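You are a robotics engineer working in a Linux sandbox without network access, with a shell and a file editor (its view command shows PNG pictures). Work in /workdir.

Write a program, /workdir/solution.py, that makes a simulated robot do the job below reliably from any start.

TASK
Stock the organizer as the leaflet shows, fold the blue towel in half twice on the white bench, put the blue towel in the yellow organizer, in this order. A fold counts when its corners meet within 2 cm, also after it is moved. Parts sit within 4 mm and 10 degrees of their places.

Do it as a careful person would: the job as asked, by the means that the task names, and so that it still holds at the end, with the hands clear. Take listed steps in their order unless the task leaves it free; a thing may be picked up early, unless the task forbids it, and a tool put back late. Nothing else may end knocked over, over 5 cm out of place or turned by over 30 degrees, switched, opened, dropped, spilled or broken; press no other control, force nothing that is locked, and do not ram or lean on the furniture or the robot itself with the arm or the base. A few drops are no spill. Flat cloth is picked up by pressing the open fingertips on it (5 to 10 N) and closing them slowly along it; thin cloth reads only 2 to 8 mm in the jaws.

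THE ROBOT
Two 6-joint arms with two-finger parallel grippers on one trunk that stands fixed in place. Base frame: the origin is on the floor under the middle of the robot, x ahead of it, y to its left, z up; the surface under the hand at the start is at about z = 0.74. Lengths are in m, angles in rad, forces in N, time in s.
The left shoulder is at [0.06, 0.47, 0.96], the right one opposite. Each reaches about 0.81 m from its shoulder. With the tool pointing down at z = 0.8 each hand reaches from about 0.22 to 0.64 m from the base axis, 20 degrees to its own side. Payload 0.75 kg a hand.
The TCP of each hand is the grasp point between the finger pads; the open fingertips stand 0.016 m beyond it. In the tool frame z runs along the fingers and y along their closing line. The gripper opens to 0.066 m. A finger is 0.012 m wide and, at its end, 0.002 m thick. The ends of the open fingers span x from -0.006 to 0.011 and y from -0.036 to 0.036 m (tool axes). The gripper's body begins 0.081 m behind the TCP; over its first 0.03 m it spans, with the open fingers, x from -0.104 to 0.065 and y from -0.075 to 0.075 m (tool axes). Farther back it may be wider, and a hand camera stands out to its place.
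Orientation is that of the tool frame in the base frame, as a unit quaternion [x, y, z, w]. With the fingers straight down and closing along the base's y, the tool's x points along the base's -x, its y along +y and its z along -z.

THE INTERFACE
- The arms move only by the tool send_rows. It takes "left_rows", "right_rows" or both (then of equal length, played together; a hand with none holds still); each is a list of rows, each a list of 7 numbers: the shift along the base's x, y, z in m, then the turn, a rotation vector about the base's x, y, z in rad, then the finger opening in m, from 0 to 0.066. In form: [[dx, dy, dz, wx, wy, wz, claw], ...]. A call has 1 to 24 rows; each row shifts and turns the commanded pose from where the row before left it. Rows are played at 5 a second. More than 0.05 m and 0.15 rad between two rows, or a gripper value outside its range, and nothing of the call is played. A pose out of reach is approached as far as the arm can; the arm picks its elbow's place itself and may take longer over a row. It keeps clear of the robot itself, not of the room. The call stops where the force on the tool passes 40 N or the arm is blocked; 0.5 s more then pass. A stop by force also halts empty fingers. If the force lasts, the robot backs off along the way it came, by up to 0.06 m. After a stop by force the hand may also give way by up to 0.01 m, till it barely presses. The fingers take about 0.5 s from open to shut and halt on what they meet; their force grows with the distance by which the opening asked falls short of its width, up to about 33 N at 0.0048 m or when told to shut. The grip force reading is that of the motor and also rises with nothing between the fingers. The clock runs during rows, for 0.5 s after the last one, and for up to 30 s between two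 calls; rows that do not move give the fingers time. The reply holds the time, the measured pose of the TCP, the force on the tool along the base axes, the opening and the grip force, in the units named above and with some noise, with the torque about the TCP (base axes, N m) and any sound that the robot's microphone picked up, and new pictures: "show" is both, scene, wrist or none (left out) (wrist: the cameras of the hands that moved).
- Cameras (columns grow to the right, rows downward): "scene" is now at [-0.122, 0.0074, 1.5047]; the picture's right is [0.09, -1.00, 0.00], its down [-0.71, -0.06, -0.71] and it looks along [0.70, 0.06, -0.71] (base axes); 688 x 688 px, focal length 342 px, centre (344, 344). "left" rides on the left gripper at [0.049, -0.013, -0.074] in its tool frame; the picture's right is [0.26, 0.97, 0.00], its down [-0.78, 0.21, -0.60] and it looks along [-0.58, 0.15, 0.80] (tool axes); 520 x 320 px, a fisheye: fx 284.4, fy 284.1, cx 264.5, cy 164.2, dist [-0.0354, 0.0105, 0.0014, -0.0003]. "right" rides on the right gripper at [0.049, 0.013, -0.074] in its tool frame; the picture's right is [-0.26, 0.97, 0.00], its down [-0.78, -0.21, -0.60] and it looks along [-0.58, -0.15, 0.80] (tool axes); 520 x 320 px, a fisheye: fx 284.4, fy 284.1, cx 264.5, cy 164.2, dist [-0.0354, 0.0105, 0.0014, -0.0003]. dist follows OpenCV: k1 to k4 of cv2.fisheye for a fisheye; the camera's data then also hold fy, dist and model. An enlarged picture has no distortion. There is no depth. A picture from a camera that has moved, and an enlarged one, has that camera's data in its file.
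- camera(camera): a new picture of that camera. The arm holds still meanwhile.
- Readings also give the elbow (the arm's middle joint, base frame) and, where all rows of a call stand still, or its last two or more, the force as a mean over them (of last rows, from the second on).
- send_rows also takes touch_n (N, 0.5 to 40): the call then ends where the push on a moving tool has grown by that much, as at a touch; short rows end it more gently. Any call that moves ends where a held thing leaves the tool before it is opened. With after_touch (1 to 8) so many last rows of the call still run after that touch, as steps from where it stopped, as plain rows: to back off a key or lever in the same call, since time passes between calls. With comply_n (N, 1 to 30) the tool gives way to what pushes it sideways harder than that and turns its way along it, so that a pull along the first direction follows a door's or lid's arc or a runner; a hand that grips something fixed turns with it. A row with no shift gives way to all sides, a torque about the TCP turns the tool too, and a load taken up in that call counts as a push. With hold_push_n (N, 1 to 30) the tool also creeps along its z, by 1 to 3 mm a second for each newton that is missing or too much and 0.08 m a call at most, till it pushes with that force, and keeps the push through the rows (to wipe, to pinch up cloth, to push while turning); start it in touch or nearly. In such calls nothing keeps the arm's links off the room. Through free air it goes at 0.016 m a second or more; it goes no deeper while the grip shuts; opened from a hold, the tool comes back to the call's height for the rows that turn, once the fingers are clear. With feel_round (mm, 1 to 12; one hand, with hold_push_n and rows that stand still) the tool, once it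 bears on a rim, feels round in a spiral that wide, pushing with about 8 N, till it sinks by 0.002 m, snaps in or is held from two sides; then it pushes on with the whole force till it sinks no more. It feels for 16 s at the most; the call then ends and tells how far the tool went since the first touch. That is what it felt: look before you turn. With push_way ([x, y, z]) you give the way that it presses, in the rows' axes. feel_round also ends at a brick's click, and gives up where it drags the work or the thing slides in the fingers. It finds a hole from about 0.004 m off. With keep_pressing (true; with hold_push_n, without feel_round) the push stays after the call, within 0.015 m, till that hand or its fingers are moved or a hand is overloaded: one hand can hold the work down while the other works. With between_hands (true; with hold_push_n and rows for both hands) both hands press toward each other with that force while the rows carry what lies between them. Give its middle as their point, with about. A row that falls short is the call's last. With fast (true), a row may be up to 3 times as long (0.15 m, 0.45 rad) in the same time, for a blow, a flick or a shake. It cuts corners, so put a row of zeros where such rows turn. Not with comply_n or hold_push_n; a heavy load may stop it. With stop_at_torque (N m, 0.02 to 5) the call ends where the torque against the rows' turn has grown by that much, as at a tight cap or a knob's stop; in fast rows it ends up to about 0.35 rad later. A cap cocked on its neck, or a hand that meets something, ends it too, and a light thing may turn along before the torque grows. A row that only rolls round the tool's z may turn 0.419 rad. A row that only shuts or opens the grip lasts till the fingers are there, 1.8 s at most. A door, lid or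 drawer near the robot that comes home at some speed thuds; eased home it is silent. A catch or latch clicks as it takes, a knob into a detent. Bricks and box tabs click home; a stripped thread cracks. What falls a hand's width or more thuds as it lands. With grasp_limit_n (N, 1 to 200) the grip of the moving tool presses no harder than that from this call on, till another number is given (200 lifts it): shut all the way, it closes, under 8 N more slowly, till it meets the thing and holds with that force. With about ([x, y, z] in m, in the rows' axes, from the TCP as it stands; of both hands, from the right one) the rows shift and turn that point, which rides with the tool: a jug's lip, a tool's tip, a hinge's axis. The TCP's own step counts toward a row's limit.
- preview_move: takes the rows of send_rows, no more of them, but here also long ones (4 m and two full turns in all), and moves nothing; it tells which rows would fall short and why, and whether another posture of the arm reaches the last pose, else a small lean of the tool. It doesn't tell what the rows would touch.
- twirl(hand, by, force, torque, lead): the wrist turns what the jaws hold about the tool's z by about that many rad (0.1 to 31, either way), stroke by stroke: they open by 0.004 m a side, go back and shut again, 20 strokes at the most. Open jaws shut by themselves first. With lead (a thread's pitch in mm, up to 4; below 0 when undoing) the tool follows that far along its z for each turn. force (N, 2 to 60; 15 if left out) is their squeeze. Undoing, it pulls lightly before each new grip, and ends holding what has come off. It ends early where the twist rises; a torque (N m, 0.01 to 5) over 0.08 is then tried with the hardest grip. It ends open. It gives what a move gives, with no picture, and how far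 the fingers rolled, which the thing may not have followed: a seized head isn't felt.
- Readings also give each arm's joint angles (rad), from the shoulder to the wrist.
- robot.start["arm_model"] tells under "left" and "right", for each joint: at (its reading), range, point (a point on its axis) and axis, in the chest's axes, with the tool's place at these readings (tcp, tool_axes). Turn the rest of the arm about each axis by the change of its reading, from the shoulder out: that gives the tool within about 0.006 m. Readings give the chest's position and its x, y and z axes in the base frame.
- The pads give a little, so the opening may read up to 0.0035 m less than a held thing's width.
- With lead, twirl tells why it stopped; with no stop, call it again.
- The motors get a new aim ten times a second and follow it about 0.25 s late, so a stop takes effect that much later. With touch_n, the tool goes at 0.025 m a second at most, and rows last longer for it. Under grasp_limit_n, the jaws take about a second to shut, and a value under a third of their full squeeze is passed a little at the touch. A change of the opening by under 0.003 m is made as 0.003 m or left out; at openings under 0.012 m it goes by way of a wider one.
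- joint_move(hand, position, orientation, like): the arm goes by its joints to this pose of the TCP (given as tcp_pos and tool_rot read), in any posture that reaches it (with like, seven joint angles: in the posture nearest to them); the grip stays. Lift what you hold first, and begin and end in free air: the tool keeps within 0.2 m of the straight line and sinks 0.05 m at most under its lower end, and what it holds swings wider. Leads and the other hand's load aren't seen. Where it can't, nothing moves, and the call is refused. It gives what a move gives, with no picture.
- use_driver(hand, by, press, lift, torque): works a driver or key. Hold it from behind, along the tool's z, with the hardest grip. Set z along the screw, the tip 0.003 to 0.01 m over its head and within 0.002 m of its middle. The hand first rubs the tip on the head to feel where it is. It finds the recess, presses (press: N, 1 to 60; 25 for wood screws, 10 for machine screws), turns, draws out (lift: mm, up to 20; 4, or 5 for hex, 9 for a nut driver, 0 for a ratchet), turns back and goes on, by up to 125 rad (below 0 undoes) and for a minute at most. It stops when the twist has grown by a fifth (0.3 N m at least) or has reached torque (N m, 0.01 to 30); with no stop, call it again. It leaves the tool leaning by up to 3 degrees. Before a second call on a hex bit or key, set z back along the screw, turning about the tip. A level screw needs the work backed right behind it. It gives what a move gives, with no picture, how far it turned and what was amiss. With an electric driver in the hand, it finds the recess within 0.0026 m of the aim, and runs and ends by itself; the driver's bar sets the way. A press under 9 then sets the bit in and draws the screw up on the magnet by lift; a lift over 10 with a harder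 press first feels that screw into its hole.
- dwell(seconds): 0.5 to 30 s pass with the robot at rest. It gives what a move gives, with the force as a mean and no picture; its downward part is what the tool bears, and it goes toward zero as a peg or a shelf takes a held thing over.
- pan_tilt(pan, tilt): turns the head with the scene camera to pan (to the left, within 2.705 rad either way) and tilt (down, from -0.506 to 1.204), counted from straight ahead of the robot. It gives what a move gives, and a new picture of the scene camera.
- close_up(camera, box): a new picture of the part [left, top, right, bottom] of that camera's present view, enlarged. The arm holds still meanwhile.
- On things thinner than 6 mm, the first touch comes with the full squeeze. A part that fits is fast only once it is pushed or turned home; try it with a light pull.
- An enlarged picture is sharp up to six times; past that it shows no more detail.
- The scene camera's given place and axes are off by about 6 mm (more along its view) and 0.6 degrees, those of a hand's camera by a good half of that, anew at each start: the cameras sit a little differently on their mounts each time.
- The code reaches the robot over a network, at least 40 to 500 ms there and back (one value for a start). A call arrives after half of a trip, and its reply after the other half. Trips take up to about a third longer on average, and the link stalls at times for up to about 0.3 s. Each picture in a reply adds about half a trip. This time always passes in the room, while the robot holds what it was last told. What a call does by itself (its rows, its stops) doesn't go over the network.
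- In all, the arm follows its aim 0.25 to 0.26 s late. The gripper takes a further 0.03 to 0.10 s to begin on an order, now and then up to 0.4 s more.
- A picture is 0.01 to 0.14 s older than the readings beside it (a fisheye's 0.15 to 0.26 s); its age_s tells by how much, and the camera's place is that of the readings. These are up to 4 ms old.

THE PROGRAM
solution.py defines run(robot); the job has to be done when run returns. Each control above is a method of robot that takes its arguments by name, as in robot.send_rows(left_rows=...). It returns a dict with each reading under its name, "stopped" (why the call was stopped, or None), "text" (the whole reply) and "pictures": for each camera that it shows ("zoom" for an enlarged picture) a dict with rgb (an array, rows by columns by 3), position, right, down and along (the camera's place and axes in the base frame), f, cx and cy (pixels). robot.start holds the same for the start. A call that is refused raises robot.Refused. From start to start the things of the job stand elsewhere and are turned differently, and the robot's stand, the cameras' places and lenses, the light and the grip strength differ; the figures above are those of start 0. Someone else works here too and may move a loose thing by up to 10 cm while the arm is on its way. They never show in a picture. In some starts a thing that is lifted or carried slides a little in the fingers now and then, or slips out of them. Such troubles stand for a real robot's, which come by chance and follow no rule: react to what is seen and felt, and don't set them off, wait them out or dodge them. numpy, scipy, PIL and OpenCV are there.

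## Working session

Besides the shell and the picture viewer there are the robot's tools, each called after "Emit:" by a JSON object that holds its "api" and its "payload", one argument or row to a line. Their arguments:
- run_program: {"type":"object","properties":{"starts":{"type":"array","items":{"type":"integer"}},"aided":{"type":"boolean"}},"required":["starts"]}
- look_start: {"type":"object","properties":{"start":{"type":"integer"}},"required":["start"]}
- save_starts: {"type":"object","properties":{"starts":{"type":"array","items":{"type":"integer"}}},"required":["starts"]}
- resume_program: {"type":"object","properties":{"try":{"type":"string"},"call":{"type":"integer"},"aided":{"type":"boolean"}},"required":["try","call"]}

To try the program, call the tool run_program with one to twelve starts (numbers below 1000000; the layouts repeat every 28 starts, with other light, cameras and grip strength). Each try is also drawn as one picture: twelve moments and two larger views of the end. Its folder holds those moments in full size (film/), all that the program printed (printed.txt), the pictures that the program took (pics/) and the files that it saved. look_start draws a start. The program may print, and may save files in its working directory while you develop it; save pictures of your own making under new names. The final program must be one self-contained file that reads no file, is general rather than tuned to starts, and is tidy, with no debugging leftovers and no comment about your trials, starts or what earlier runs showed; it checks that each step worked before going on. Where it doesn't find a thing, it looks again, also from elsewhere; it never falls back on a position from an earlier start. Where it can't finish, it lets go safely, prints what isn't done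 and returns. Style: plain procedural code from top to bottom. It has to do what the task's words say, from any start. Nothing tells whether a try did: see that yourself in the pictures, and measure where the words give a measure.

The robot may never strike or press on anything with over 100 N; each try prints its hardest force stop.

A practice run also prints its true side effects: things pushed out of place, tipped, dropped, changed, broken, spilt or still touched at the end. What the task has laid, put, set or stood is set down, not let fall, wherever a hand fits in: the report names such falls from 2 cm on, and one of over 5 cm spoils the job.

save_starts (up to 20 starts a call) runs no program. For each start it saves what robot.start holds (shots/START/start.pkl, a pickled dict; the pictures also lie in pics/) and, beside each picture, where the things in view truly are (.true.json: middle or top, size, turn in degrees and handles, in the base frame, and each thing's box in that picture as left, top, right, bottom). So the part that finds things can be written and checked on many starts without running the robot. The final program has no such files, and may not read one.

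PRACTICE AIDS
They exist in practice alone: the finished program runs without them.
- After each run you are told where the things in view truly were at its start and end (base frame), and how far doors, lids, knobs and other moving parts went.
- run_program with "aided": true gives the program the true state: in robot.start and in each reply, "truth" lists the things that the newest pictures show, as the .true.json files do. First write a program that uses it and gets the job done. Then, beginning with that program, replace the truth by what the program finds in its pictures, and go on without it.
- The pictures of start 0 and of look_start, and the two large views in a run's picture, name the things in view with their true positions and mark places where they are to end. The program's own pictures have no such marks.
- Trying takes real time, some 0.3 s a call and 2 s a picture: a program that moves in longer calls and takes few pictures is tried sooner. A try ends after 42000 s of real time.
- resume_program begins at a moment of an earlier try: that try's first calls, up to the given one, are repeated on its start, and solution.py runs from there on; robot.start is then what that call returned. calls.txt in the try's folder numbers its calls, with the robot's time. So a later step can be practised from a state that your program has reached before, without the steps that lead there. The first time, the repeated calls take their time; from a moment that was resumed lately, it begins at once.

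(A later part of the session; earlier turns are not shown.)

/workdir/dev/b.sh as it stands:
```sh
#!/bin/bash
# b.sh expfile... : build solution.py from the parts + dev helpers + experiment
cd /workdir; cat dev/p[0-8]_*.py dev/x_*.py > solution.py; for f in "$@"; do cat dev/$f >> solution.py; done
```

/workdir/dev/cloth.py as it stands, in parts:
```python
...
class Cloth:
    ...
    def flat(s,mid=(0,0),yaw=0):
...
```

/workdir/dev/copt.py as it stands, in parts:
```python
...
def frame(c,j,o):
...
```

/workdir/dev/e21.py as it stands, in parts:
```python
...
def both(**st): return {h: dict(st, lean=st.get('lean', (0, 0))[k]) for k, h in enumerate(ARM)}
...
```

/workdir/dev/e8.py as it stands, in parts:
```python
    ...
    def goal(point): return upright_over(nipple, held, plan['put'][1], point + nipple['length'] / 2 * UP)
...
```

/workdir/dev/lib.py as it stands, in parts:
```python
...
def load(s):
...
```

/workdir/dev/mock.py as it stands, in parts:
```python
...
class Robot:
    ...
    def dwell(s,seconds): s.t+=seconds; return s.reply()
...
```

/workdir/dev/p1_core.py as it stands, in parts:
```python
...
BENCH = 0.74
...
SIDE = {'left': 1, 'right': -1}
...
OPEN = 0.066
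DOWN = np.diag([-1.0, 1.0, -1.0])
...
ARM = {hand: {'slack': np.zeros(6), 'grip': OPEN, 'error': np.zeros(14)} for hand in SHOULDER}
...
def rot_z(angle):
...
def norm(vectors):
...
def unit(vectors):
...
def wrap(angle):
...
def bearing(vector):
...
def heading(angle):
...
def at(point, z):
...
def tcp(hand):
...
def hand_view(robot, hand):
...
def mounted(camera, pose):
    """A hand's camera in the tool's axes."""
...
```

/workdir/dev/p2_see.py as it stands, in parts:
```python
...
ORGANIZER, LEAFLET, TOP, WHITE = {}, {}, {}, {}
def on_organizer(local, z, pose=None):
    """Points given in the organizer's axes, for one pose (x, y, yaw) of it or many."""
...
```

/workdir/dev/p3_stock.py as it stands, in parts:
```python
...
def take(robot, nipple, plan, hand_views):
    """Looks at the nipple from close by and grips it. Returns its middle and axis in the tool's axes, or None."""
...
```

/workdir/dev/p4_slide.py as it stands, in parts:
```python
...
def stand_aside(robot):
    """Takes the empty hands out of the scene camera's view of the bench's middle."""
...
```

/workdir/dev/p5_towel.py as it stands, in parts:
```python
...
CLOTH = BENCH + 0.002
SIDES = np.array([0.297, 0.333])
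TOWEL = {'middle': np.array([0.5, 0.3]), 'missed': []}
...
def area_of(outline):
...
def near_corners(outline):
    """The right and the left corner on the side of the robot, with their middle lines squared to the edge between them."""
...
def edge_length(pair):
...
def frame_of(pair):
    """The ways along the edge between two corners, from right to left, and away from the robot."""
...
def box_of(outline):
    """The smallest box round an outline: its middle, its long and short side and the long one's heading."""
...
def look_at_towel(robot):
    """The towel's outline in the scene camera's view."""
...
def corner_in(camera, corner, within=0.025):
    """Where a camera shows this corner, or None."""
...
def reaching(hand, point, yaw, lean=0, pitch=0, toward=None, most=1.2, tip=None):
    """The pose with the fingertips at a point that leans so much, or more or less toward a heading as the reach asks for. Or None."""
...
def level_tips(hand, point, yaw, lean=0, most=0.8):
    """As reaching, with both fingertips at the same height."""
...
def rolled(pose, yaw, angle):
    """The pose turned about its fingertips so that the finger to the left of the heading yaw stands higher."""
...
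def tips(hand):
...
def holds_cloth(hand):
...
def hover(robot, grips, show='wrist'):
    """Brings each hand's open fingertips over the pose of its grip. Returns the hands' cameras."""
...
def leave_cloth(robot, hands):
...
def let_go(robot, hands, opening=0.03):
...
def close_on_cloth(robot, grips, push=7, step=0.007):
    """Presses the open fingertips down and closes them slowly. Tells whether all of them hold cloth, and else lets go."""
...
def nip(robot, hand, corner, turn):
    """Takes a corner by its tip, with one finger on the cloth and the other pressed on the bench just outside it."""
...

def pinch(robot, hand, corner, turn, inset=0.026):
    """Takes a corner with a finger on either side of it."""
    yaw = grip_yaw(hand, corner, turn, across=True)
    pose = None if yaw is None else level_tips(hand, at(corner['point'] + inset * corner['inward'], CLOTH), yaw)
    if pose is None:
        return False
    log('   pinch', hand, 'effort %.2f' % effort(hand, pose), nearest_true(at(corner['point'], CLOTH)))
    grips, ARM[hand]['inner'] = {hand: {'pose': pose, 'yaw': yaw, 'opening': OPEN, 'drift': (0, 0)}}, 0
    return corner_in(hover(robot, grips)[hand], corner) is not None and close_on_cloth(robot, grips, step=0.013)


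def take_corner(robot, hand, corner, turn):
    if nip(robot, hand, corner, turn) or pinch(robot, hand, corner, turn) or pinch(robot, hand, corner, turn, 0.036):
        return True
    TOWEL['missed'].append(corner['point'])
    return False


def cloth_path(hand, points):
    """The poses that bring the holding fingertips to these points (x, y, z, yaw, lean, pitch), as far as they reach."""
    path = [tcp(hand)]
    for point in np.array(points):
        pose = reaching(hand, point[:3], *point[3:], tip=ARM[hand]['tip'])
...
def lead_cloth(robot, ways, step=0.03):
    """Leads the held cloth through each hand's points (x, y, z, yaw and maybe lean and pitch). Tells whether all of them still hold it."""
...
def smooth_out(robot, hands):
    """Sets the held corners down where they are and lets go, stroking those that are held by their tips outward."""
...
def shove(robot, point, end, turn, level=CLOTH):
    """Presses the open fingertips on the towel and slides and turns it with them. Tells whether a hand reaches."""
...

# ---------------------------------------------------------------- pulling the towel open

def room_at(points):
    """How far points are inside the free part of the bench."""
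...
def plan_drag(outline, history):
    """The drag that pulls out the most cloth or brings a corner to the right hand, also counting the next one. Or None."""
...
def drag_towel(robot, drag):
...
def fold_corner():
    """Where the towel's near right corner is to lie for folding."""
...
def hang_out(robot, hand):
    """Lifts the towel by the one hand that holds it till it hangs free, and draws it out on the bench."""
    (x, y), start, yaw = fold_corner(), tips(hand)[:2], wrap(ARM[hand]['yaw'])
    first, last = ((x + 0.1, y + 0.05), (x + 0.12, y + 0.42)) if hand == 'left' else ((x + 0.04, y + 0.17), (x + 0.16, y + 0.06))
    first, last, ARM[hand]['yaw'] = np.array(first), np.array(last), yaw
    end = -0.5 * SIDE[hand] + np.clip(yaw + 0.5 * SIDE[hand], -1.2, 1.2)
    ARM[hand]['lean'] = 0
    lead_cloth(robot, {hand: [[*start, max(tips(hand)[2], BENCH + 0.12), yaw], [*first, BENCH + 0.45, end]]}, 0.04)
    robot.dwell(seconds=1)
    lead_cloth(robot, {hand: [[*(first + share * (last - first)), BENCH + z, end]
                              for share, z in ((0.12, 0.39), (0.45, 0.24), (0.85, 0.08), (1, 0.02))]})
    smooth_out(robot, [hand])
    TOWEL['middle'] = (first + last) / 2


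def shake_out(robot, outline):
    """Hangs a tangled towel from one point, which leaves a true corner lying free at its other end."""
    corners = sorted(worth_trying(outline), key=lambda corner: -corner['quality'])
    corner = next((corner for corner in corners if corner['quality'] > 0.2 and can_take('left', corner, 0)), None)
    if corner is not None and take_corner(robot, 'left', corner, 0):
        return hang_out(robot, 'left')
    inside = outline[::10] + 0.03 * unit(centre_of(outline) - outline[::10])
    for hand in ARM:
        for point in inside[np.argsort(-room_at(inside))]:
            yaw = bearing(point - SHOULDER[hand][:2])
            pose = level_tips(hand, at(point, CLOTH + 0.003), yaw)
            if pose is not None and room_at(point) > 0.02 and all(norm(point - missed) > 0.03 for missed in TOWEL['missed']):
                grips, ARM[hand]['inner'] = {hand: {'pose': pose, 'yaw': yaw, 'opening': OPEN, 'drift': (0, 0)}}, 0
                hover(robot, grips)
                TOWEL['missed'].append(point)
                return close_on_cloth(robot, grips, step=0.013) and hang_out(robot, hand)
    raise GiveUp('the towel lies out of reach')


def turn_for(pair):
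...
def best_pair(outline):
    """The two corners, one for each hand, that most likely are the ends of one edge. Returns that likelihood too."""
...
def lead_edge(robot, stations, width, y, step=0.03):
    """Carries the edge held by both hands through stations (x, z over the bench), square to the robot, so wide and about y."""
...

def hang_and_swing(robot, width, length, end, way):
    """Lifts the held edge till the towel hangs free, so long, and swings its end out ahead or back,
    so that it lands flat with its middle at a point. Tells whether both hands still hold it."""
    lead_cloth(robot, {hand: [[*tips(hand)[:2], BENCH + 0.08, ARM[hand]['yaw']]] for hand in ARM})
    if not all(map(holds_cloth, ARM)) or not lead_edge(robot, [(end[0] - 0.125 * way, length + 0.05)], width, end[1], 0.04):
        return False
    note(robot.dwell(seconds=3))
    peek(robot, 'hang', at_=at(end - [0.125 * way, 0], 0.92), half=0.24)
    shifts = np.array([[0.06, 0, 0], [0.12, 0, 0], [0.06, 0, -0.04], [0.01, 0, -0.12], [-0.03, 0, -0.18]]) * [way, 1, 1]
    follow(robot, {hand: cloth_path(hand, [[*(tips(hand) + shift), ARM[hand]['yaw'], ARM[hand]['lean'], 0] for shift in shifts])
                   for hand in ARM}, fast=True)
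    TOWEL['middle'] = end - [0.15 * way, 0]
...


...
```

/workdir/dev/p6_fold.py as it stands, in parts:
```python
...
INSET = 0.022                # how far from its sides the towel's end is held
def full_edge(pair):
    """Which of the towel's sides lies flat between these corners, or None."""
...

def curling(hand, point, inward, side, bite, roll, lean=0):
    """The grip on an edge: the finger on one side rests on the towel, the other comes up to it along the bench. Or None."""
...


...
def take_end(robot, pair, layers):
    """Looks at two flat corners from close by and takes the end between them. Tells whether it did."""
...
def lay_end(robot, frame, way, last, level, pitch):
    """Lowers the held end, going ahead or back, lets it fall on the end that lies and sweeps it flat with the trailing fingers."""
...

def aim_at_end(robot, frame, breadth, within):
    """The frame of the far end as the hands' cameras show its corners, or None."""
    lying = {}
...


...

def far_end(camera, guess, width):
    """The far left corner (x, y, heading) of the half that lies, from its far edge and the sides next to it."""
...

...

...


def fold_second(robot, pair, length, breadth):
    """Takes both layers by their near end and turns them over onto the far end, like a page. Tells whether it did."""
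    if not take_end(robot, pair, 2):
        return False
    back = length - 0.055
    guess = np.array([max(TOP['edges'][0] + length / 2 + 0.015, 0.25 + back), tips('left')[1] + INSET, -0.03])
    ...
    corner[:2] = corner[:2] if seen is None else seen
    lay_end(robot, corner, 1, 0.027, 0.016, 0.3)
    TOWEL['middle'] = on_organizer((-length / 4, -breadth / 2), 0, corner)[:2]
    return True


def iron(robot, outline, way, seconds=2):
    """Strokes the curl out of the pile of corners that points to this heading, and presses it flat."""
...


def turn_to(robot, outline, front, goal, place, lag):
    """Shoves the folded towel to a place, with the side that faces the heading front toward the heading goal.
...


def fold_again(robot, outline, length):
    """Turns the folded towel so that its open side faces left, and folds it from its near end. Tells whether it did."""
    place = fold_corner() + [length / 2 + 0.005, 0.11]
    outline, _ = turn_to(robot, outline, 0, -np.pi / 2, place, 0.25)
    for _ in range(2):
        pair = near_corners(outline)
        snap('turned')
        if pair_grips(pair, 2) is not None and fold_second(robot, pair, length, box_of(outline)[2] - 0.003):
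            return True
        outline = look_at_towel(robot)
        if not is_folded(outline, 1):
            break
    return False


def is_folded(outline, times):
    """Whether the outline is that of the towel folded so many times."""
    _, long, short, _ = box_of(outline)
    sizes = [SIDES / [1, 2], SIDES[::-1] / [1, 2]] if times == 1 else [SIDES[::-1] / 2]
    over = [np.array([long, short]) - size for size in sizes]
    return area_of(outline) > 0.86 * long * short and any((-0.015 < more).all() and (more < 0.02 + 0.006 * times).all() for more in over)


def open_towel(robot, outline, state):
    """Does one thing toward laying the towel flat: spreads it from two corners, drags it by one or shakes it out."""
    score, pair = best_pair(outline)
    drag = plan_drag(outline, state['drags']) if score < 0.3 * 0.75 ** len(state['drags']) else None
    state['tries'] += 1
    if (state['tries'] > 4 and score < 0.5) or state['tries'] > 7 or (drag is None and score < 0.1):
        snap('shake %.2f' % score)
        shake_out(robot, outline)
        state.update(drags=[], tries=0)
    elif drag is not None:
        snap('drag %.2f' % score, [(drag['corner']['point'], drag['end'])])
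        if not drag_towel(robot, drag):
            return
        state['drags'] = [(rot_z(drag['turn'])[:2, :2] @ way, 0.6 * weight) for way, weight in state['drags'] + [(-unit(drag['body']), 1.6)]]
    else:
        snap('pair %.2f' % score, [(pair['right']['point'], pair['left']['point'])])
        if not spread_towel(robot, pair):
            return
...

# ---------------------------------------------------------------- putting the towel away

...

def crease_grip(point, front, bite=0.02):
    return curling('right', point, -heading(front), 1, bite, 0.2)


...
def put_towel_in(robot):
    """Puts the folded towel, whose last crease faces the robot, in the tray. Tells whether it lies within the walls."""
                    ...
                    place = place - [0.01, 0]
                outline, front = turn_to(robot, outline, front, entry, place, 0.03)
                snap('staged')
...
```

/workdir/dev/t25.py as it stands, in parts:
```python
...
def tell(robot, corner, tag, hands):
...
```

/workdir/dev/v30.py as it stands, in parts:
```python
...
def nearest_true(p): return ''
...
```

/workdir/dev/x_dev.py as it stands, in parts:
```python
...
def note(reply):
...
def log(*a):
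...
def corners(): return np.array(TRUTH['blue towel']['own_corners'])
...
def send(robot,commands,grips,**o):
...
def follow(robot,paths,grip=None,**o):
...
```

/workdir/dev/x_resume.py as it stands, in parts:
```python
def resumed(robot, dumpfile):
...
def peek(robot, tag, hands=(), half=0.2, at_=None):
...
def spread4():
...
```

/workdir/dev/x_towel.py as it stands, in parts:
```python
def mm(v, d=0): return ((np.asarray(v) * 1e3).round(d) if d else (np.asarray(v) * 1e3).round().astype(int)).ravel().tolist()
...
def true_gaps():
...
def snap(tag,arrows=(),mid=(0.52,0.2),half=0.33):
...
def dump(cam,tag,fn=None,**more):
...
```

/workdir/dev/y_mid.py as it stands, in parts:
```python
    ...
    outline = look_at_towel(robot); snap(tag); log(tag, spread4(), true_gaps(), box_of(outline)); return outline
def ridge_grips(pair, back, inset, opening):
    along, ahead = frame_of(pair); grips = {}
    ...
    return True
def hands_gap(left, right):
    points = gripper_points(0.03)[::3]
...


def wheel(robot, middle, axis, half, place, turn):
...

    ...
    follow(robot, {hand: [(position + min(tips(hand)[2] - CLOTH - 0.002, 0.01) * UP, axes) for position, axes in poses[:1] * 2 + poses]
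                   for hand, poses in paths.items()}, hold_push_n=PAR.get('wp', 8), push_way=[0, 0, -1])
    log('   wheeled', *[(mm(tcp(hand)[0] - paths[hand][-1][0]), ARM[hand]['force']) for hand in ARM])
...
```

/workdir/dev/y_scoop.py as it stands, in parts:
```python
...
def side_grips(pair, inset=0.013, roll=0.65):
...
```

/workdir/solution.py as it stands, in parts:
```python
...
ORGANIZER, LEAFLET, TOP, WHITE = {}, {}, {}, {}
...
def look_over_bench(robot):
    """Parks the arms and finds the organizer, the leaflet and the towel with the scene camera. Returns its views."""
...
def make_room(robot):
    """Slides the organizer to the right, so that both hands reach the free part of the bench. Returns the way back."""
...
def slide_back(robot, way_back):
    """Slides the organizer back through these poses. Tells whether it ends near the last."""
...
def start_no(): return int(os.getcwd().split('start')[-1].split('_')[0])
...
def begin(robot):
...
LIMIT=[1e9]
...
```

View /workdir/view/a.png

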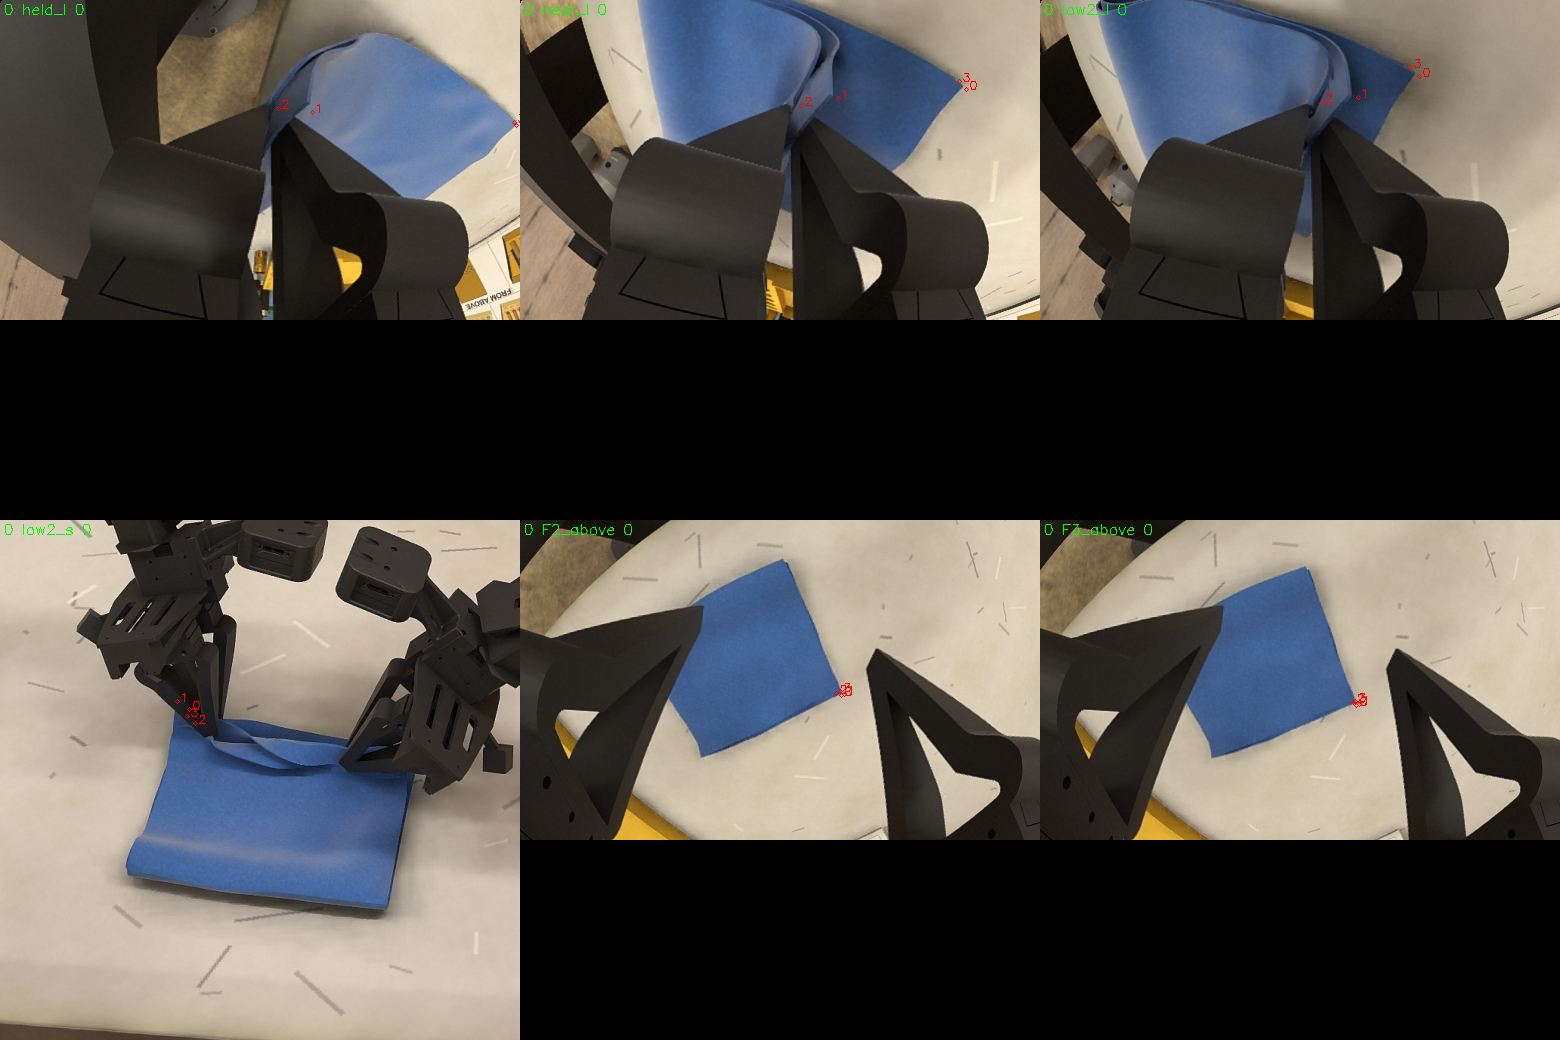

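```bash
cd /workdir
cp dev/p5_towel.py dev/old_p5_073.py; cp dev/p6_fold.py dev/old_p6_073.py
python3 - <<'EOF'
import re
p5=open('/workdir/dev/p5_towel.py').read()
i=p5.index('def hang_and_swing(')
p5=p5[:i]+'''def swing_back(robot, shifts):
    """Moves both hands fast through these shifts (x, z), so that what hangs from them swings toward the robot and lands flat."""
    note(robot.dwell(seconds=2.5))
    follow(robot, {hand: cloth_path(hand, [[*(tips(hand) + [x, 0, z]), ARM[hand]['yaw'], ARM[hand]['lean'], 0] for x, z in shifts])
                   for hand in ARM}, fast=True)


def drop_out(robot):
    """Lays the towel down after a hand has lost it."""
    for hand in ARM:
        if 'tip' in ARM[hand] and not holds_cloth(hand):
            let_go(robot, [hand])
    for hand in ARM:
        if 'tip' in ARM[hand]:
            stand_aside(robot)
            hang_out(robot, hand)


def spread_towel(robot, pair, take):
    """Hangs the towel from two corners and lays it down with its other two in front of the robot. Tells whether it took hold."""
    if not take(robot, 'right', pair['right'], turn_for(pair)):
        return False
    if not take(robot, 'left', pair['left'], turn_for(pair)):
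        smooth_out(robot, ['right'])
        return False
    side = int(edge_length(pair) > 0.31)
    width, length = np.clip(norm(tips('left') - tips('right')) - 0.004, 0.24, 0.31), SIDES[1 - side]
    x, y = fold_corner() + [0, SIDES[side] / 2]
    log('   spread', mm(edge_length(pair)), mm(norm(tips('left') - tips('right'))), [ARM[hand]['width'] for hand in ARM])
    if not (lead_cloth(robot, {hand: [[*tips(hand)[:2], BENCH + 0.08, ARM[hand]['yaw']]] for hand in ARM})
            and lead_edge(robot, [(x + 0.125, length + 0.03)], width, y, 0.04)):
        drop_out(robot)
        return True
    peek(robot, 'hang', at_=np.array([x + 0.125, y, 0.92]), half=0.24)
    swing_back(robot, [(-0.06, 0), (-0.12, 0), (-0.06, -0.04), (-0.01, -0.12), (0.03, -0.18)])
    far = x + length - 0.015
    while any(reaching(hand, np.array([far, y + SIDE[hand] * width / 2, CLOTH]), ARM[hand]['yaw'], most=1) is None for hand in ARM) and far > 0.5:
        far -= 0.01
    lead_edge(robot, [(far - 0.05, 0.065), (far - 0.015, 0.025), (far, 0.012)], width, y)
    peek(robot, 'laid', at_=np.array([x + 0.16, y, 0.76]), half=0.24)
    for hand in ARM:
        ARM[hand]['inner'] = abs(ARM[hand]['inner']) * np.sign(heading(ARM[hand]['yaw'] + np.pi / 2) @ [-1, -SIDE[hand]])
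    smooth_out(robot, list(ARM))
    TOWEL['middle'] = np.array([x + length / 2, y])
    return True
'''
p5=p5.replace('''def take_corner(robot, hand, corner, turn):
    if nip(robot, hand, corner, turn) or pinch(robot, hand, corner, turn) or pinch(robot, hand, corner, turn, 0.036):
        return True
    TOWEL['missed'].append(corner['point'])
    return False
''','''def take_corner(robot, hand, corner, turn):
    if nip(robot, hand, corner, turn) or pinch(robot, hand, corner, turn) or pinch(robot, hand, corner, turn, 0.036, OPEN):
        return True
    TOWEL['missed'].append(corner['point'])
    return False


def take_top_corner(robot, hand, corner, turn):
    """Takes only the uppermost layer at a corner, if it can."""
    return pinch(robot, hand, corner, turn, 0.03, 0.04) or take_corner(robot, hand, corner, turn)
''')
p5=p5.replace("def pinch(robot, hand, corner, turn, inset=0.026):","def pinch(robot, hand, corner, turn, inset=0.026, opening=OPEN):")
p5=p5.replace('''    grips, ARM[hand]['inner'] = {hand: {'pose': pose, 'yaw': yaw, 'opening': OPEN, 'drift': (0, 0)}}, 0
    return corner_in(hover(robot, grips)[hand], corner) is not None and close_on_cloth(robot, grips, step=0.013)
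''','''    grip, ARM[hand]['inner'] = {'pose': pose, 'yaw': yaw, 'opening': opening, 'drift': (0, 0)}, 0
    seen = corner_in(hover(robot, {hand: grip})[hand], corner)
    if seen is not None:
        grip['pose'] = pose[0] + at(seen - corner['point'], 0), pose[1]
    return close_on_cloth(robot, {hand: grip}, step=0.01)
''')
p5=p5.replace("pinch(robot, hand, corner, turn, 0.036, OPEN)","pinch(robot, hand, corner, turn, 0.036)")
p5=p5.replace("((x + 0.04, y + 0.17), (x + 0.16, y + 0.06))","((x + 0.06, y + 0.08), (x + 0.16, y + 0.06))")
y=open('/workdir/dev/y_mid.py').read()
wheel=y[y.index('def hands_gap'):].replace("PAR.get('wp', 8)","8")
p5=p5.replace('''

# ---------------------------------------------------------------- pulling the towel open''','\n\n'+wheel+'''

# ---------------------------------------------------------------- pulling the towel open''')
p5=p5.replace('''def shake_out(robot, outline):''','''def shake_out(robot, outline):''').replace("if corner is not None and take_corner(robot, 'left', corner, 0):","if corner is not None and take_top_corner(robot, 'left', corner, 0):")
open('/workdir/dev/p5_towel.py','w').write(p5)

p6=open('/workdir/dev/p6_fold.py').read()
i,j=p6.index('def aim_at_end('),p6.index('def far_end(')
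p6=p6[:i]+p6[j:]
i,j=p6.index('def iron('),p6.index('def turn_to(')
p6=p6[:i]+p6[j:]
i,j=p6.index('def curling('),p6.index('def far_end(')
p6=p6[:i]+'''def side_grips(pair, back):
    """Both hands' pinches on the towel's sides, so far from two flat corners. Or None."""
    (along, ahead), grips = frame_of(pair), {}
    for hand, corner in pair.items():
        yaw = bearing(ahead) - SIDE[hand] * np.pi / 2
        pose = level_tips(hand, at(corner['point'] - SIDE[hand] * 0.016 * along + back * ahead, CLOTH + 0.001), yaw, 0, 0.95)
        grips[hand] = pose and {'pose': pose, 'yaw': yaw, 'lean': np.arcsin(pose[1][:2, 2] @ heading(yaw)), 'opening': 0.04, 'drift': (0, 0)}
    return grips if all(grips.values()) else None


def look_at_pair(robot, pair, grips):
    """Moves two corners to where the hands' cameras show them from over these grips. Tells whether they show both."""
    for hand, camera in hover(robot, grips).items():
        seen = corner_in(camera, pair[hand])
        dump(camera, 'over_' + hand[0]); log('   over', hand, seen is not None and (mm(seen - pair[hand]['point']), nearest_true(at(seen, CLOTH))))
        if seen is None:
            return False
        pair[hand]['point'] = seen
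    return True


def fold_first(robot, pair, breadth, length):
    """Lifts the flat towel by its middle line and lays both halves down toward the robot."""
    grips = side_grips(pair, 0.01)
    grips = grips and look_at_pair(robot, pair, grips) and side_grips(pair, length / 2)
    if not grips:
        return
    hover(robot, grips, None)
    if not close_on_cloth(robot, grips, 8, 0.006):
        return
    (x, y), width = fold_corner() + [0.12, breadth / 2], breadth - 0.022
    log('   middle', *[mm(tips(hand) - at(pair[hand]['point'], BENCH)) for hand in ARM], [round(ARM[hand]['lean'], 2) for hand in ARM])
    if not lead_edge(robot, [((tips('left')[0] + x) / 2, length / 2 - 0.04), (x, length / 2 + 0.022)], width, y):
        return drop_out(robot)
    lead_edge(robot, [(x, length / 2 + 0.022)], width, y, 0.3)
    peek(robot, 'hang1', at_=np.array([x, y, 0.85]), half=0.22)
    swing_back(robot, np.array([(-0.12, 0), (-0.08, -0.07), (-0.02, -0.14), (0.01, -0.16)]) * [1, length / SIDES[1]])
    peek(robot, 'landed', at_=np.array([x - 0.05, y, 0.76]), half=0.22)
    lead_edge(robot, [(x + 0.025, 0.012), (x + 0.05, 0.008)], width, y, 0.015)
    open_along(robot, np.array([1, 0]))
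    leave_cloth(robot, list(ARM))
    TOWEL['middle'] = np.array([x - 0.03, y])


def open_along(robot, way):
    """Opens both hands while they go on a little way, which leaves the cloth lying."""
    send(robot, {hand: [(share * at(0.012 * way, 0.004), DOWN) for share in (0, 0.2, 0.6, 1, 1)] for hand in ARM},
         {hand: [0.012, 0.035, 0.05, 0.05] for hand in ARM})


def curling(hand, point, inward, side, bite, roll, lean=0):
    """The grip on an edge: the finger on one side rests on the towel, the other comes up to it along the bench. Or None."""
    yaw, opening = bearing(inward) - side * np.pi / 2, bite + 0.014
    pose = level_tips(hand, at(point + (bite - opening / 2) * inward, CLOTH + 0.001), yaw, lean, 0.95)
    return pose and {'pose': rolled(pose, yaw, side * roll), 'yaw': yaw, 'lean': lean, 'opening': opening, 'drift': opening / 2 * inward}


def end_grips(pair):
    """Both hands' grips for the folded towel's end between two corners, or None."""
    along, ahead = frame_of(pair)
    leans = {'left': np.interp(edge_length(pair), [0.14, 0.17], [0.33, 0.15]), 'right': 0.72}      # which keep the hands apart
    grips = {hand: curling(hand, corner['point'] - SIDE[hand] * INSET * along, ahead, SIDE[hand], 0.036, 0.054, leans[hand])
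             for hand, corner in pair.items()}
    return grips if all(grips[hand] and room_at(pair[hand]['point']) > 0.012 for hand in ARM) else None


def lead_end(robot, frame, stations, step=0.02):
    """Leads the held end through stations: the way ahead of a left corner (x, y, heading), the height and the hands' pitch."""
    width = norm(tips('left') - tips('right'))
    return lead_cloth(robot, {hand: [[*on_organizer((x, -INSET - k * width), BENCH + z, frame), frame[2] - SIDE[hand] * np.pi / 2,
                                      ARM[hand]['lean'], pitch / (1 + k)] for x, z, pitch in stations]
                              for k, hand in enumerate(ARM)}, step)


'''+p6[j:]
p6=p6.replace('''    if not take_end(robot, pair, 2):
        return False
    back''','''    grips = end_grips(pair)
    grips = grips and look_at_pair(robot, pair, grips) and end_grips(pair)
    if not grips or not close_on_cloth(robot, grips, 10, 0.006):
        return False
    back''')
p6=p6.replace('''    lay_end(robot, corner, 1, 0.027, 0.016, 0.3)
''','''    for short, z in ((0.032, 0.024), (0.023, 0.016)):
        lead_end(robot, corner, [(-short, z, 0.3)], 0.013)
    tell(robot, corner, 'low2', ['left'])
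    open_along(robot, heading(corner[2]))
    lead_end(robot, corner, [(-0.006, 0.016, 0), (0.024, 0.014, 0)], 0.013)
    leave_cloth(robot, list(ARM))
''')
i,j=p6.index('def turn_to('),p6.index('# ---------------------------------------------------------------- putting')
p6=p6[:i]+'''def fold_again(robot, outline, length):
    """Turns the folded towel so that its open side faces left, and folds it from its near end. Tells whether it did."""
    axis, place = np.pi / 2, fold_corner() + [length / 2, 0.09]
    for _ in range(4):
        middle, _, breadth, angle = box_of(outline)
        axis += wrap(2 * (angle - axis)) / 2
        if abs(axis) > 0.3 or end_grips(near_corners(outline)) is None:
            if not wheel(robot, middle, axis, 0.1, place, -axis - 0.05):
                return False
            axis = 0
        elif fold_second(robot, near_corners(outline), length, breadth - 0.003):
            return True
        outline = look_at_towel(robot)
        snap('turned'); log('  TURNED', true_gaps(), box_of(outline), is_folded(outline, 1))
        if not is_folded(outline, 1):
            break
    return False


def is_folded(outline, times):
    """Whether the outline is that of the towel folded so many times."""
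    _, long, short, _ = box_of(outline)
    sizes = [SIDES / [1, 2], SIDES[::-1] / [1, 2]] if times == 1 else [SIDES[::-1] / 2]
    over = [np.array([long, short]) - size for size in sizes]
    return area_of(outline) > 0.88 * long * short and any((-0.012 < more).all() and (more < 0.018).all() for more in over)


def off_square(outline, pair, breadth, length):
    """How far the outline's two sides stray from those of the flat towel: up to their middles, and beyond."""
    (along, ahead), middle = frame_of(pair), (pair['left']['point'] + pair['right']['point']) / 2
    shares = np.linspace(0, 1, 21)
    sides = middle + np.array([-0.5, 0.5])[:, None, None] * breadth * along + shares[:, None] * length * ahead
    gaps = cKDTree(outline).query(sides)[0]
    log('   sides', mm(gaps[:, ::2]))
    return gaps[:, shares < 0.62].max(), gaps.max()


def open_towel(robot, outline, state):
    """Does one thing toward laying the towel flat: spreads it from two corners, drags it by one or shakes it out."""
    score, pair = best_pair(outline)
    drag = plan_drag(outline, state['drags']) if score < 0.25 * 0.7 ** len(state['drags']) else None
    folded = max(box_of(outline)[1:3]) < 0.23 and state['folds']
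    state['tries'] += 1
    if folded or (state['tries'] > 6 and score < 0.5) or state['tries'] > 10 or (drag is None and score < 0.08):
        snap('shake %.2f' % score)
        shake_out(robot, outline)
        state.update(drags=[], tries=0, folds=0)
    elif drag is not None:
        snap('drag %.2f' % score, [(drag['corner']['point'], drag['end'])])
        if not drag_towel(robot, drag):
            return
        state['drags'] = [(rot_z(drag['turn'])[:2, :2] @ way, 0.6 * weight) for way, weight in state['drags'] + [(-unit(drag['body']), 1.6)]]
    else:
        snap('pair %.2f' % score, [(pair['right']['point'], pair['left']['point'])])
        if not spread_towel(robot, pair, take_top_corner if state['folds'] or (PAR.get('pinch') and score > 0.5) else take_corner):
            return
        state.update(drags=[], folds=0, spreads=state['spreads'] + 1)
    TOWEL['missed'].clear()


def fold_towel(robot):
    """Opens the heap and folds the towel twice. Tells whether the folds came out right."""
    state = {'drags': [], 'tries': 0, 'spreads': 0, 'folds': 0}
    for _ in range(60):
        outline = look_at_towel(robot)
        pair = near_corners(outline)
        side = full_edge(pair)
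        log('LOOK', 'area %.2f' % (area_of(outline) / SIDES.prod()), mm(edge_length(pair)), ['%.0f' % np.degrees(c['angle']) for c in pair.values()], mm(pair['right']['point']), side)
        breadth, length = np.roll(SIDES, side or 0)
        near, whole = off_square(outline, pair, breadth, length)
        if side is None or area_of(outline) < 0.7 * SIDES.prod() or near > 0.014 or side_grips(pair, length / 2) is None:
            open_towel(robot, outline, state)
            continue
        snap('fold', [(pair['right']['point'], pair['left']['point'])])
        fold_first(robot, pair, breadth, length)
        state.update(tries=0, spreads=0, folds=1)
        outline = look_at_towel(robot)
        snap('F1'); log('FOLD1', true_gaps(), box_of(outline), is_folded(outline, 1))
        if is_folded(outline, 1) and fold_again(robot, outline, breadth):
            outline = look_at_towel(robot)
            snap('F2'); log('FOLD2', spread4(), true_gaps(), box_of(outline), is_folded(outline, 2))
            if is_folded(outline, 2):
                return True
    return False


'''+p6[j:]
p6=p6.replace('''def crease_grip(''','''def turn_to(robot, outline, front, goal, place):
    """Shoves the folded towel to a place, with the side that faces the heading front toward the heading goal.
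    Returns its outline and that side's heading."""
    for _ in range(3):
        middle, _, _, angle = box_of(outline)
        front += wrap(4 * (angle - front)) / 4
        turn = wrap(goal - front)
        if abs(turn) < 0.22 and norm(place - middle) < 0.035:
            break
        if not any(shove(robot, middle, middle + share * (place - middle), turn) for share in (1, 0.7, 0.4, 0)):
            shove(robot, middle, place, 0)
            turn = 0
        outline, front = look_at_towel(robot), front + turn
        log('  TURNED', true_gaps(), box_of(outline))
    return outline, front + wrap(4 * (box_of(outline)[3] - front)) / 4


def crease_grip(''').replace("turn_to(robot, outline, front, entry, place, 0.03)","turn_to(robot, outline, front, entry, place)")
open('/workdir/dev/p6_fold.py','w').write(p6)
open('/workdir/dev/x_par.py','w').write(y[:y.index('def ridge_grips')])
EOF
mv dev/y_mid.py dev/old/; cat dev/t25.py; cat dev/x_dev.py | head -70; sed -n 1,133p dev/p4_slide.py | grep -n "def stand_aside" -A14
```

```text
_run = run
def rect(x0, y0, x1, y1, turn=0):
    P = np.array([(x0, y0), (x1, y0), (x1, y1), (x0, y1)]); P = P.mean(0) + (P - P.mean(0)) @ rot_z(turn)[:2, :2].T
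    return np.vstack([np.linspace(a, b, int(norm(a - b) / 0.002), endpoint=False) for a, b in zip(P, np.roll(P, -1, 0))])
def far_end(camera, guess, width): return guess + [0, 0, 0.03]
def run(robot):
    global look_at_towel, towel_outline, corner_in, shove
    D = pickle.load(open('/workdir/runs/026_start0/top02.pkl', 'rb')); TOP.update(D['top'])
    import inspect
    S = {'now': rect(0.29, 0.01, 0.62, 0.305) if 'all' in pop() else rect(0.31, 0.0, 0.48, 0.3)}
    def look_at_towel(robot):
        stand_aside(robot); TOWEL['camera'] = D['cam']; return S['now']
    _shove = shove
    def shove(robot, point, end, turn, level=CLOTH):
        ok = _shove(robot, point, end, turn, level)
        if ok: S['now'] = end + (S['now'] - point) @ rot_z(turn)[:2, :2].T
        return ok
    def after(name, now):
        f = globals()[name]
        def g(*a, **k): r = f(*a, **k); S['now'] = now; return r
        globals()[name] = g
    after('fold_first', rect(0.31, 0.0, 0.48, 0.3)); after('fold_second', rect(0.31, 0.03, 0.46, 0.197))
    for n in ('draw_into_tray',):
        if n in globals(): after(n, rect(0.48, -0.31, 0.65, -0.16))
    towel_outline = lambda cam: rect(0.31, 0.0, 0.48, 0.3)
    corner_in = lambda cam, corner, w=0: corner['point'] + 0.002
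    globals()['edge_in'] = lambda *a: 0.002
    _run(robot)
_fo = follow
def follow(robot, paths, grip=None, **o):
    if len(paths) == 2:
        G = gripper_points(0.03)[::3]; g = [cKDTree(a[0] + G @ a[1].T).query(b[0] + G @ b[1].T)[0].min() for a, b in zip(paths['left'], paths['right'])]
        if min(g) < 0.045: log('      PATHGAP', mm(g), mm(paths['left'][-1][0]), mm(paths['right'][-1][0]))
    return _fo(robot, paths, grip, **o)
_tell = tell
def tell(robot, corner, tag, hands):
    log('  POSE', tag, *[(tcp(h)[1][:, 2].round(2), round(tcp(h)[1][2, 1], 2), inverse(h, *tcp(h))[3:].round(2)) for h in ARM]); _tell(robot, corner, tag, hands)

import pickle, os, time, json
LOG=[]; TRUTH={}
_note=note
def note(reply):
    if reply.get('truth'):
        for t in reply['truth']:
            if 'nipple' not in t['name'] and 'centre' in t: TRUTH[t['name']]=t
        TRUTH['all']=reply['truth']
    if 'time' in reply: TRUTH['time']=reply['time']
    return _note(reply)
def log(*a):
    with open('log.txt','a') as f: print('%.0f'%TRUTH.get('time',0),*a,file=f)
np.set_printoptions(precision=4,suppress=True,linewidth=200)
def start_no(): return int(os.getcwd().split('start')[-1].split('_')[0])
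def cached_calibrate(robot):
    note(robot.start); fn='/workdir/cache/cal%d.pkl'%start_no()
    if os.path.exists(fn):
        follow(robot, {hand: line(hand, tcp(hand), parked(hand), 0.045) for hand in ARM})
        pic = note(robot.pan_tilt(pan=0.08, tilt=0.85))['pictures']['scene']
        A,S,V=pickle.load(open(fn,'rb')); SCENE.update(S); SCENE['picture']=pic
        for h in ARM: ARM[h]['error']=A[h]['error']; ARM[h]['fingers']=A[h]['fingers']
        return V
    t0=time.time(); V=calibrate(robot); log('cal',time.time()-t0,[len(V[h]) for h in V],SCENE['error'],[ARM[h]['error'] for h in ARM])
    pickle.dump((ARM,SCENE,V),open(fn,'wb')); pickle.dump(TRUTH,open(fn.replace('cal','truth'),'wb'))
    follow(robot, {hand: line(hand, tcp(hand), (tcp(hand)[0]+[0,0,0.1],tool(0)), 0.045) for hand in ARM})
    follow(robot, {hand: line(hand, tcp(hand), parked(hand), 0.045) for hand in ARM})
    return V
def corners(): return np.array(TRUTH['blue towel']['own_corners'])

_send=send
def send(robot,commands,grips,**o):
    t0=TRUTH.get('time',0); r=_send(robot,commands,grips,**o); n=len(next(iter(commands.values())))
    if n<5 and r['time']-t0>5.5 and not o.get('hold_push_n') and not o.get('touch_n'): log('  SLOW %.1f'%(r['time']-t0),r['text'][:260].replace('\n',' | '))
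    if r['stopped']: log('  STOP',r['stopped'][11:82],r['left_wrist_force'],r['right_wrist_force'])
    return r
SHOT=[0]
def truth_box():
    o=TRUTH['yellow organizer']; a=np.radians(o['yaw']+90)
    return {'middle':np.array(o['centre'][:2]),'yaw':a}
KEPT=[0]
def keep(tag,hand,view,nipple,held=None):
    cam={k:v for k,v in view.items() if k not in('colour','classes')}
    pickle.dump(dict(tag=tag,hand=hand,cam=cam,mount=ARM[hand]['camera']|{'rgb':None},pose=tcp(hand),width=ARM[hand]['width'],k=NIPPLES.index(nipple) if False else [n is nipple for n in NIPPLES].index(True),held=held,nipples=[dict(n) for n in NIPPLES],org=ORGANIZER['pose'],white=dict(WHITE),truth=TRUTH.get('all')),open('k%03d_%s.pkl'%(KEPT[0],tag),'wb')); KEPT[0]+=1
def log_truth():
    out=[]
    for n in NIPPLES:
        T=[t for t in TRUTH.get('all',[]) if t['name'].startswith(n['kind']) and abs(t['size'][2]-n['length'])<0.003]
        out.append(n['state'][:2]+(':%d/%d'%(1e3*norm(np.array(T[0]['centre'])-n['middle']),T[0]['tilt']) if T and n['middle'] is not None else ''))
    log('TRUTH',*out)
def begin(robot):
    V = cached_calibrate(robot)
    for h in ARM: ARM[h]['camera'] = mounted(hand_view(robot, h), tcp(h))
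    WHITE.update(scene=white_of(SCENE['bench']), left=white_of(V['left']), right=white_of(V['right']))
    find_bench([read_view(c, 'scene') for c in SCENE['bench']])
    H = cv2.dilate(ARM['right']['fingers'].astype(np.uint8), np.ones((5, 5)))
    return [read_view(c, 'right', H) for c in V['right']]
def keep_views(views):
    pickle.dump(dict(views=[{k:v for k,v in w.items() if k not in('colour','classes')}|{'seen':w['colour'][...,3]>0.5} for w in views],nipples=[dict(n) for n in NIPPLES],org=ORGANIZER['pose'],white=dict(WHITE),top=dict(TOP),truth=TRUTH.get('all')),open('s%03d.pkl'%KEPT[0],'wb'))
def experiment(robot): pass
LIMIT=[1e9]
_follow=follow
def follow(robot,paths,grip=None,**o):
    if TRUTH.get('time',0)>LIMIT[0]: LIMIT[0]=1e9; raise GiveUp('time limit')
    return _follow(robot,paths,grip,**o)
23:def stand_aside(robot):
24-    """Takes the empty hands out of the scene camera's view of the bench's middle."""
25-    for _ in range(2):
26-        paths = {}
27-        for hand in ARM:
28-            position, axes = tcp(hand)
29-            if norm(position - ASIDE[hand][0]) > 0.04 and 'tip' not in ARM[hand]:
30-                clear = position + max(0.92 - position[2], 0) * (UP - 0.5 * axes[:, 2] * [1, 1, 0]), axes
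31-                paths[hand] = line(hand, (position, axes), clear, 0.048) + line(hand, clear, ASIDE[hand], 0.048)
32-        if paths:
33-            follow(robot, paths)
34-
35-
36-def leaflet_gap(points):
37-    behind, aside = np.moveaxis((points[..., :2] - LEAFLET['pose'][:2]) @ rot_z(LEAFLET['pose'][2])[:2, :2], -1, 0)
```

```bash
cd /workdir; cat > dev/t27.py <<'EOF'

def rect(x0, y0, x1, y1, turn=0):
    P = np.array([(x0, y0), (x1, y0), (x1, y1), (x0, y1)]); P = P.mean(0) + (P - P.mean(0)) @ rot_z(turn)[:2, :2].T
    return np.vstack([np.linspace(a, b, int(norm(a - b) / 0.002), endpoint=False) for a, b in zip(P, np.roll(P, -1, 0))])
def far_end(camera, guess, width): return guess + [0, 0, 0.03]
def run(robot):
    global look_at_towel, corner_in, shove, wheel, edge_in
    resumed(robot, '066_start0/top00.pkl'); D = pickle.load(open('/workdir/runs/066_start0/top00.pkl', 'rb'))
    for h in ARM: ARM[h]['camera'] = mounted(hand_view(robot, h), tcp(h))
    E = float(os.environ['E']); TOP['edges'] = TOP['edges'].copy(); TOP['edges'][0] = E; LEAFLET['pose'] = LEAFLET['pose'] + [max(E - 0.255, 0), 0, 0]
    b, l = np.roll(SIDES, int(os.environ['S'])); x, y = fold_corner(); S = {'now': rect(x, y, x + l, y + b)}
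    def look_at_towel(robot):
        stand_aside(robot); TOWEL['camera'] = D['cam']; return S['now']
    _shove, _wheel = shove, wheel
    def shove(robot, point, end, turn, level=CLOTH):
        ok = _shove(robot, point, end, turn, level)
        if ok: S['now'] = end + (S['now'] - point) @ rot_z(turn)[:2, :2].T
        return ok
    def wheel(robot, middle, axis, half, place, turn):
        ok = _wheel(robot, middle, axis, half, place, turn); log('WHEEL', ok)
        if ok: S['now'] = place + (S['now'] - middle) @ rot_z(turn)[:2, :2].T
        return ok
    def after(name, now):
        f = globals()[name]
        def g(*a, **k): log('==', name); r = f(*a, **k); S['now'] = now(); return r
        globals()[name] = g
    after('fold_first', lambda: rect(x + 0.01, y, x + l / 2 + 0.01, y + b))
    after('fold_second', lambda: rect(TOWEL['middle'][0] - b / 4, TOWEL['middle'][1] - l / 4, TOWEL['middle'][0] + b / 4, TOWEL['middle'][1] + l / 4))
    after('draw_into_tray', lambda: rect(0.48, -0.31, 0.65, -0.16))
    corner_in = lambda cam, corner, w=0: corner['point'] + 0.002
    edge_in = lambda *a: 0.002
    for take in (take_corner, take_top_corner):
        log('== spread', spread_towel(robot, near_corners(S['now']), take), mm(tcp('right')[0])); look_at_towel(robot)
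    log('FOLDED', fold_towel(robot)); log('PUT', put_towel_in(robot))
_fo = follow
def follow(robot, paths, grip=None, **o):
    if len(paths) == 2:
        n = max(map(len, paths.values())); P = [p + p[-1:] * (n - len(p)) for p in (paths['left'], paths['right'])]; g = list(map(hands_gap, *P))
        if min(g) < 0.022: log('      PATHGAP', mm(min(g)), mm(paths['left'][-1][0]), mm(paths['right'][-1][0]))
    return _fo(robot, paths, grip, **o)
EOF
dev/b.sh t27.py; for E in 0.205 0.255 0.355; do for S in 0 1; do echo "#### $E $S"; E=$E S=$S python3 dev/mock.py 0 2>&1 | tail -4;  grep -E "==|REACH|PATHGAP|WHEEL|FOLDED|PUT |middle" /tmp/mock/999_start0/log.txt | cut -c1-110 | awk '!s[$2 $3 $4 $5 $6]++ || /==/' | head -24; done; done
```

```text
#### 0.205 0
mock ok: calls 111 sim s 200 pics 29
36 == spread True [598, 7, 817]
73     OUT OF REACH right [0.6095 0.0381 0.739  0.811  0.     0.    ]
77 == spread True [605, 34, 829]
82 == fold_first
96    middle [177, -19, 30] [172, 23, 34] [np.float64(0.0), np.float64(0.62)]
126 WHEEL True
131 == fold_second
160 FOLDED True
191 == draw_into_tray
200 PUT  (array([ 0.565, -0.235]), 0.16999998688697815, 0.15000000596046448, np.float64(3.141592653589793)) [-
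200 PUT True
#### 0.205 1
mock ok: calls 112 sim s 201 pics 29
36 == spread True [562, 7, 818]
76 == spread True [580, 34, 824]
80 == fold_first
94    middle [160, -19, 28] [154, 23, 34] [np.float64(0.0), np.float64(0.5)]
125 WHEEL True
130 == fold_second
143       PATHGAP [21] [249, 159, 843] [246, 61, 842]
146       PATHGAP [18] [478, 150, 792] [474, 46, 792]
161 FOLDED True
192 == draw_into_tray
201 PUT  (array([ 0.565, -0.235]), 0.16999998688697815, 0.15000000596046448, np.float64(3.141592653589793)) [-
201 PUT True
#### 0.255 0
mock ok: calls 111 sim s 200 pics 29
36 == spread True [598, 7, 817]
73     OUT OF REACH right [0.6095 0.0381 0.739  0.811  0.     0.    ]
77 == spread True [605, 34, 829]
82 == fold_first
96    middle [177, -19, 30] [172, 23, 34] [np.float64(0.0), np.float64(0.62)]
126 WHEEL True
131 == fold_second
160 FOLDED True
191 == draw_into_tray
200 PUT  (array([ 0.565, -0.235]), 0.16999998688697815, 0.15000000596046448, np.float64(3.141592653589793)) [-
200 PUT True
#### 0.255 1
mock ok: calls 112 sim s 201 pics 29
36 == spread True [562, 7, 818]
76 == spread True [580, 34, 824]
80 == fold_first
94    middle [160, -19, 28] [154, 23, 34] [np.float64(0.0), np.float64(0.5)]
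125 WHEEL True
130 == fold_second
143       PATHGAP [21] [249, 159, 843] [246, 61, 842]
146       PATHGAP [18] [478, 150, 792] [474, 46, 792]
161 FOLDED True
192 == draw_into_tray
201 PUT  (array([ 0.565, -0.235]), 0.16999998688697815, 0.15000000596046448, np.float64(3.141592653589793)) [-
201 PUT True
#### 0.355 0
mock ok: calls 111 sim s 201 pics 29
36 == spread True [634, -37, 817]
74     OUT OF REACH right [ 0.6486 -0.0059  0.739   0.7982  0.      0.    ]
79 == spread True [641, -10, 805]
83 == fold_first
97    middle [178, -19, 37] [168, 19, 35] [np.float64(0.0), np.float64(0.94)]
127 WHEEL True
132 == fold_second
144       PATHGAP [18] [276, 116, 842] [272, 5, 842]
161 FOLDED True
191 == draw_into_tray
201 PUT  (array([ 0.565, -0.235]), 0.16999998688697815, 0.15000000596046448, np.float64(3.141592653589793)) [-
201 PUT True
#### 0.355 1
mock ok: calls 110 sim s 200 pics 29
36 == spread True [626, -40, 817]
77 == spread True [642, -13, 824]
81 == fold_first
95    middle [160, -18, 35] [150, 19, 35] [np.float64(0.0), np.float64(0.94)]
125 WHEEL True
130 == fold_second
142       PATHGAP [20] [258, 111, 843] [255, 16, 842]
145       PATHGAP [16] [486, 104, 792] [484, 2, 792]
160 FOLDED True
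190 == draw_into_tray
200 PUT  (array([ 0.565, -0.235]), 0.16999998688697815, 0.15000000596046448, np.float64(3.141592653589793)) [-
200 PUT True
```

```bash
cd /workdir; cat > dev/e28.py <<'EOF'

def run(robot):
    begin(robot); LIMIT[0] = TRUTH['time'] + 600; PAR['pinch'] = start_no() in (1, 3, 7, 9, 21, 4)
    try:
        look_over_bench(robot); home = ORGANIZER['pose']
        back = make_room(robot)
        if not fold_towel(robot): return log('NOT FOLDED')
        LIMIT[0] += 80
        ok = put_towel_in(robot); log('IN', ok, spread4())
        if ok: log('BACK', slide_back(robot, back), mm(ORGANIZER['pose'] - home)); look_at_towel(robot); log('END', spread4(), true_gaps())
    except GiveUp as e: log('GIVEUP', e)
EOF
dev/b.sh e28.py; python3 -m py_compile solution.py
```

```text
(no output)
```

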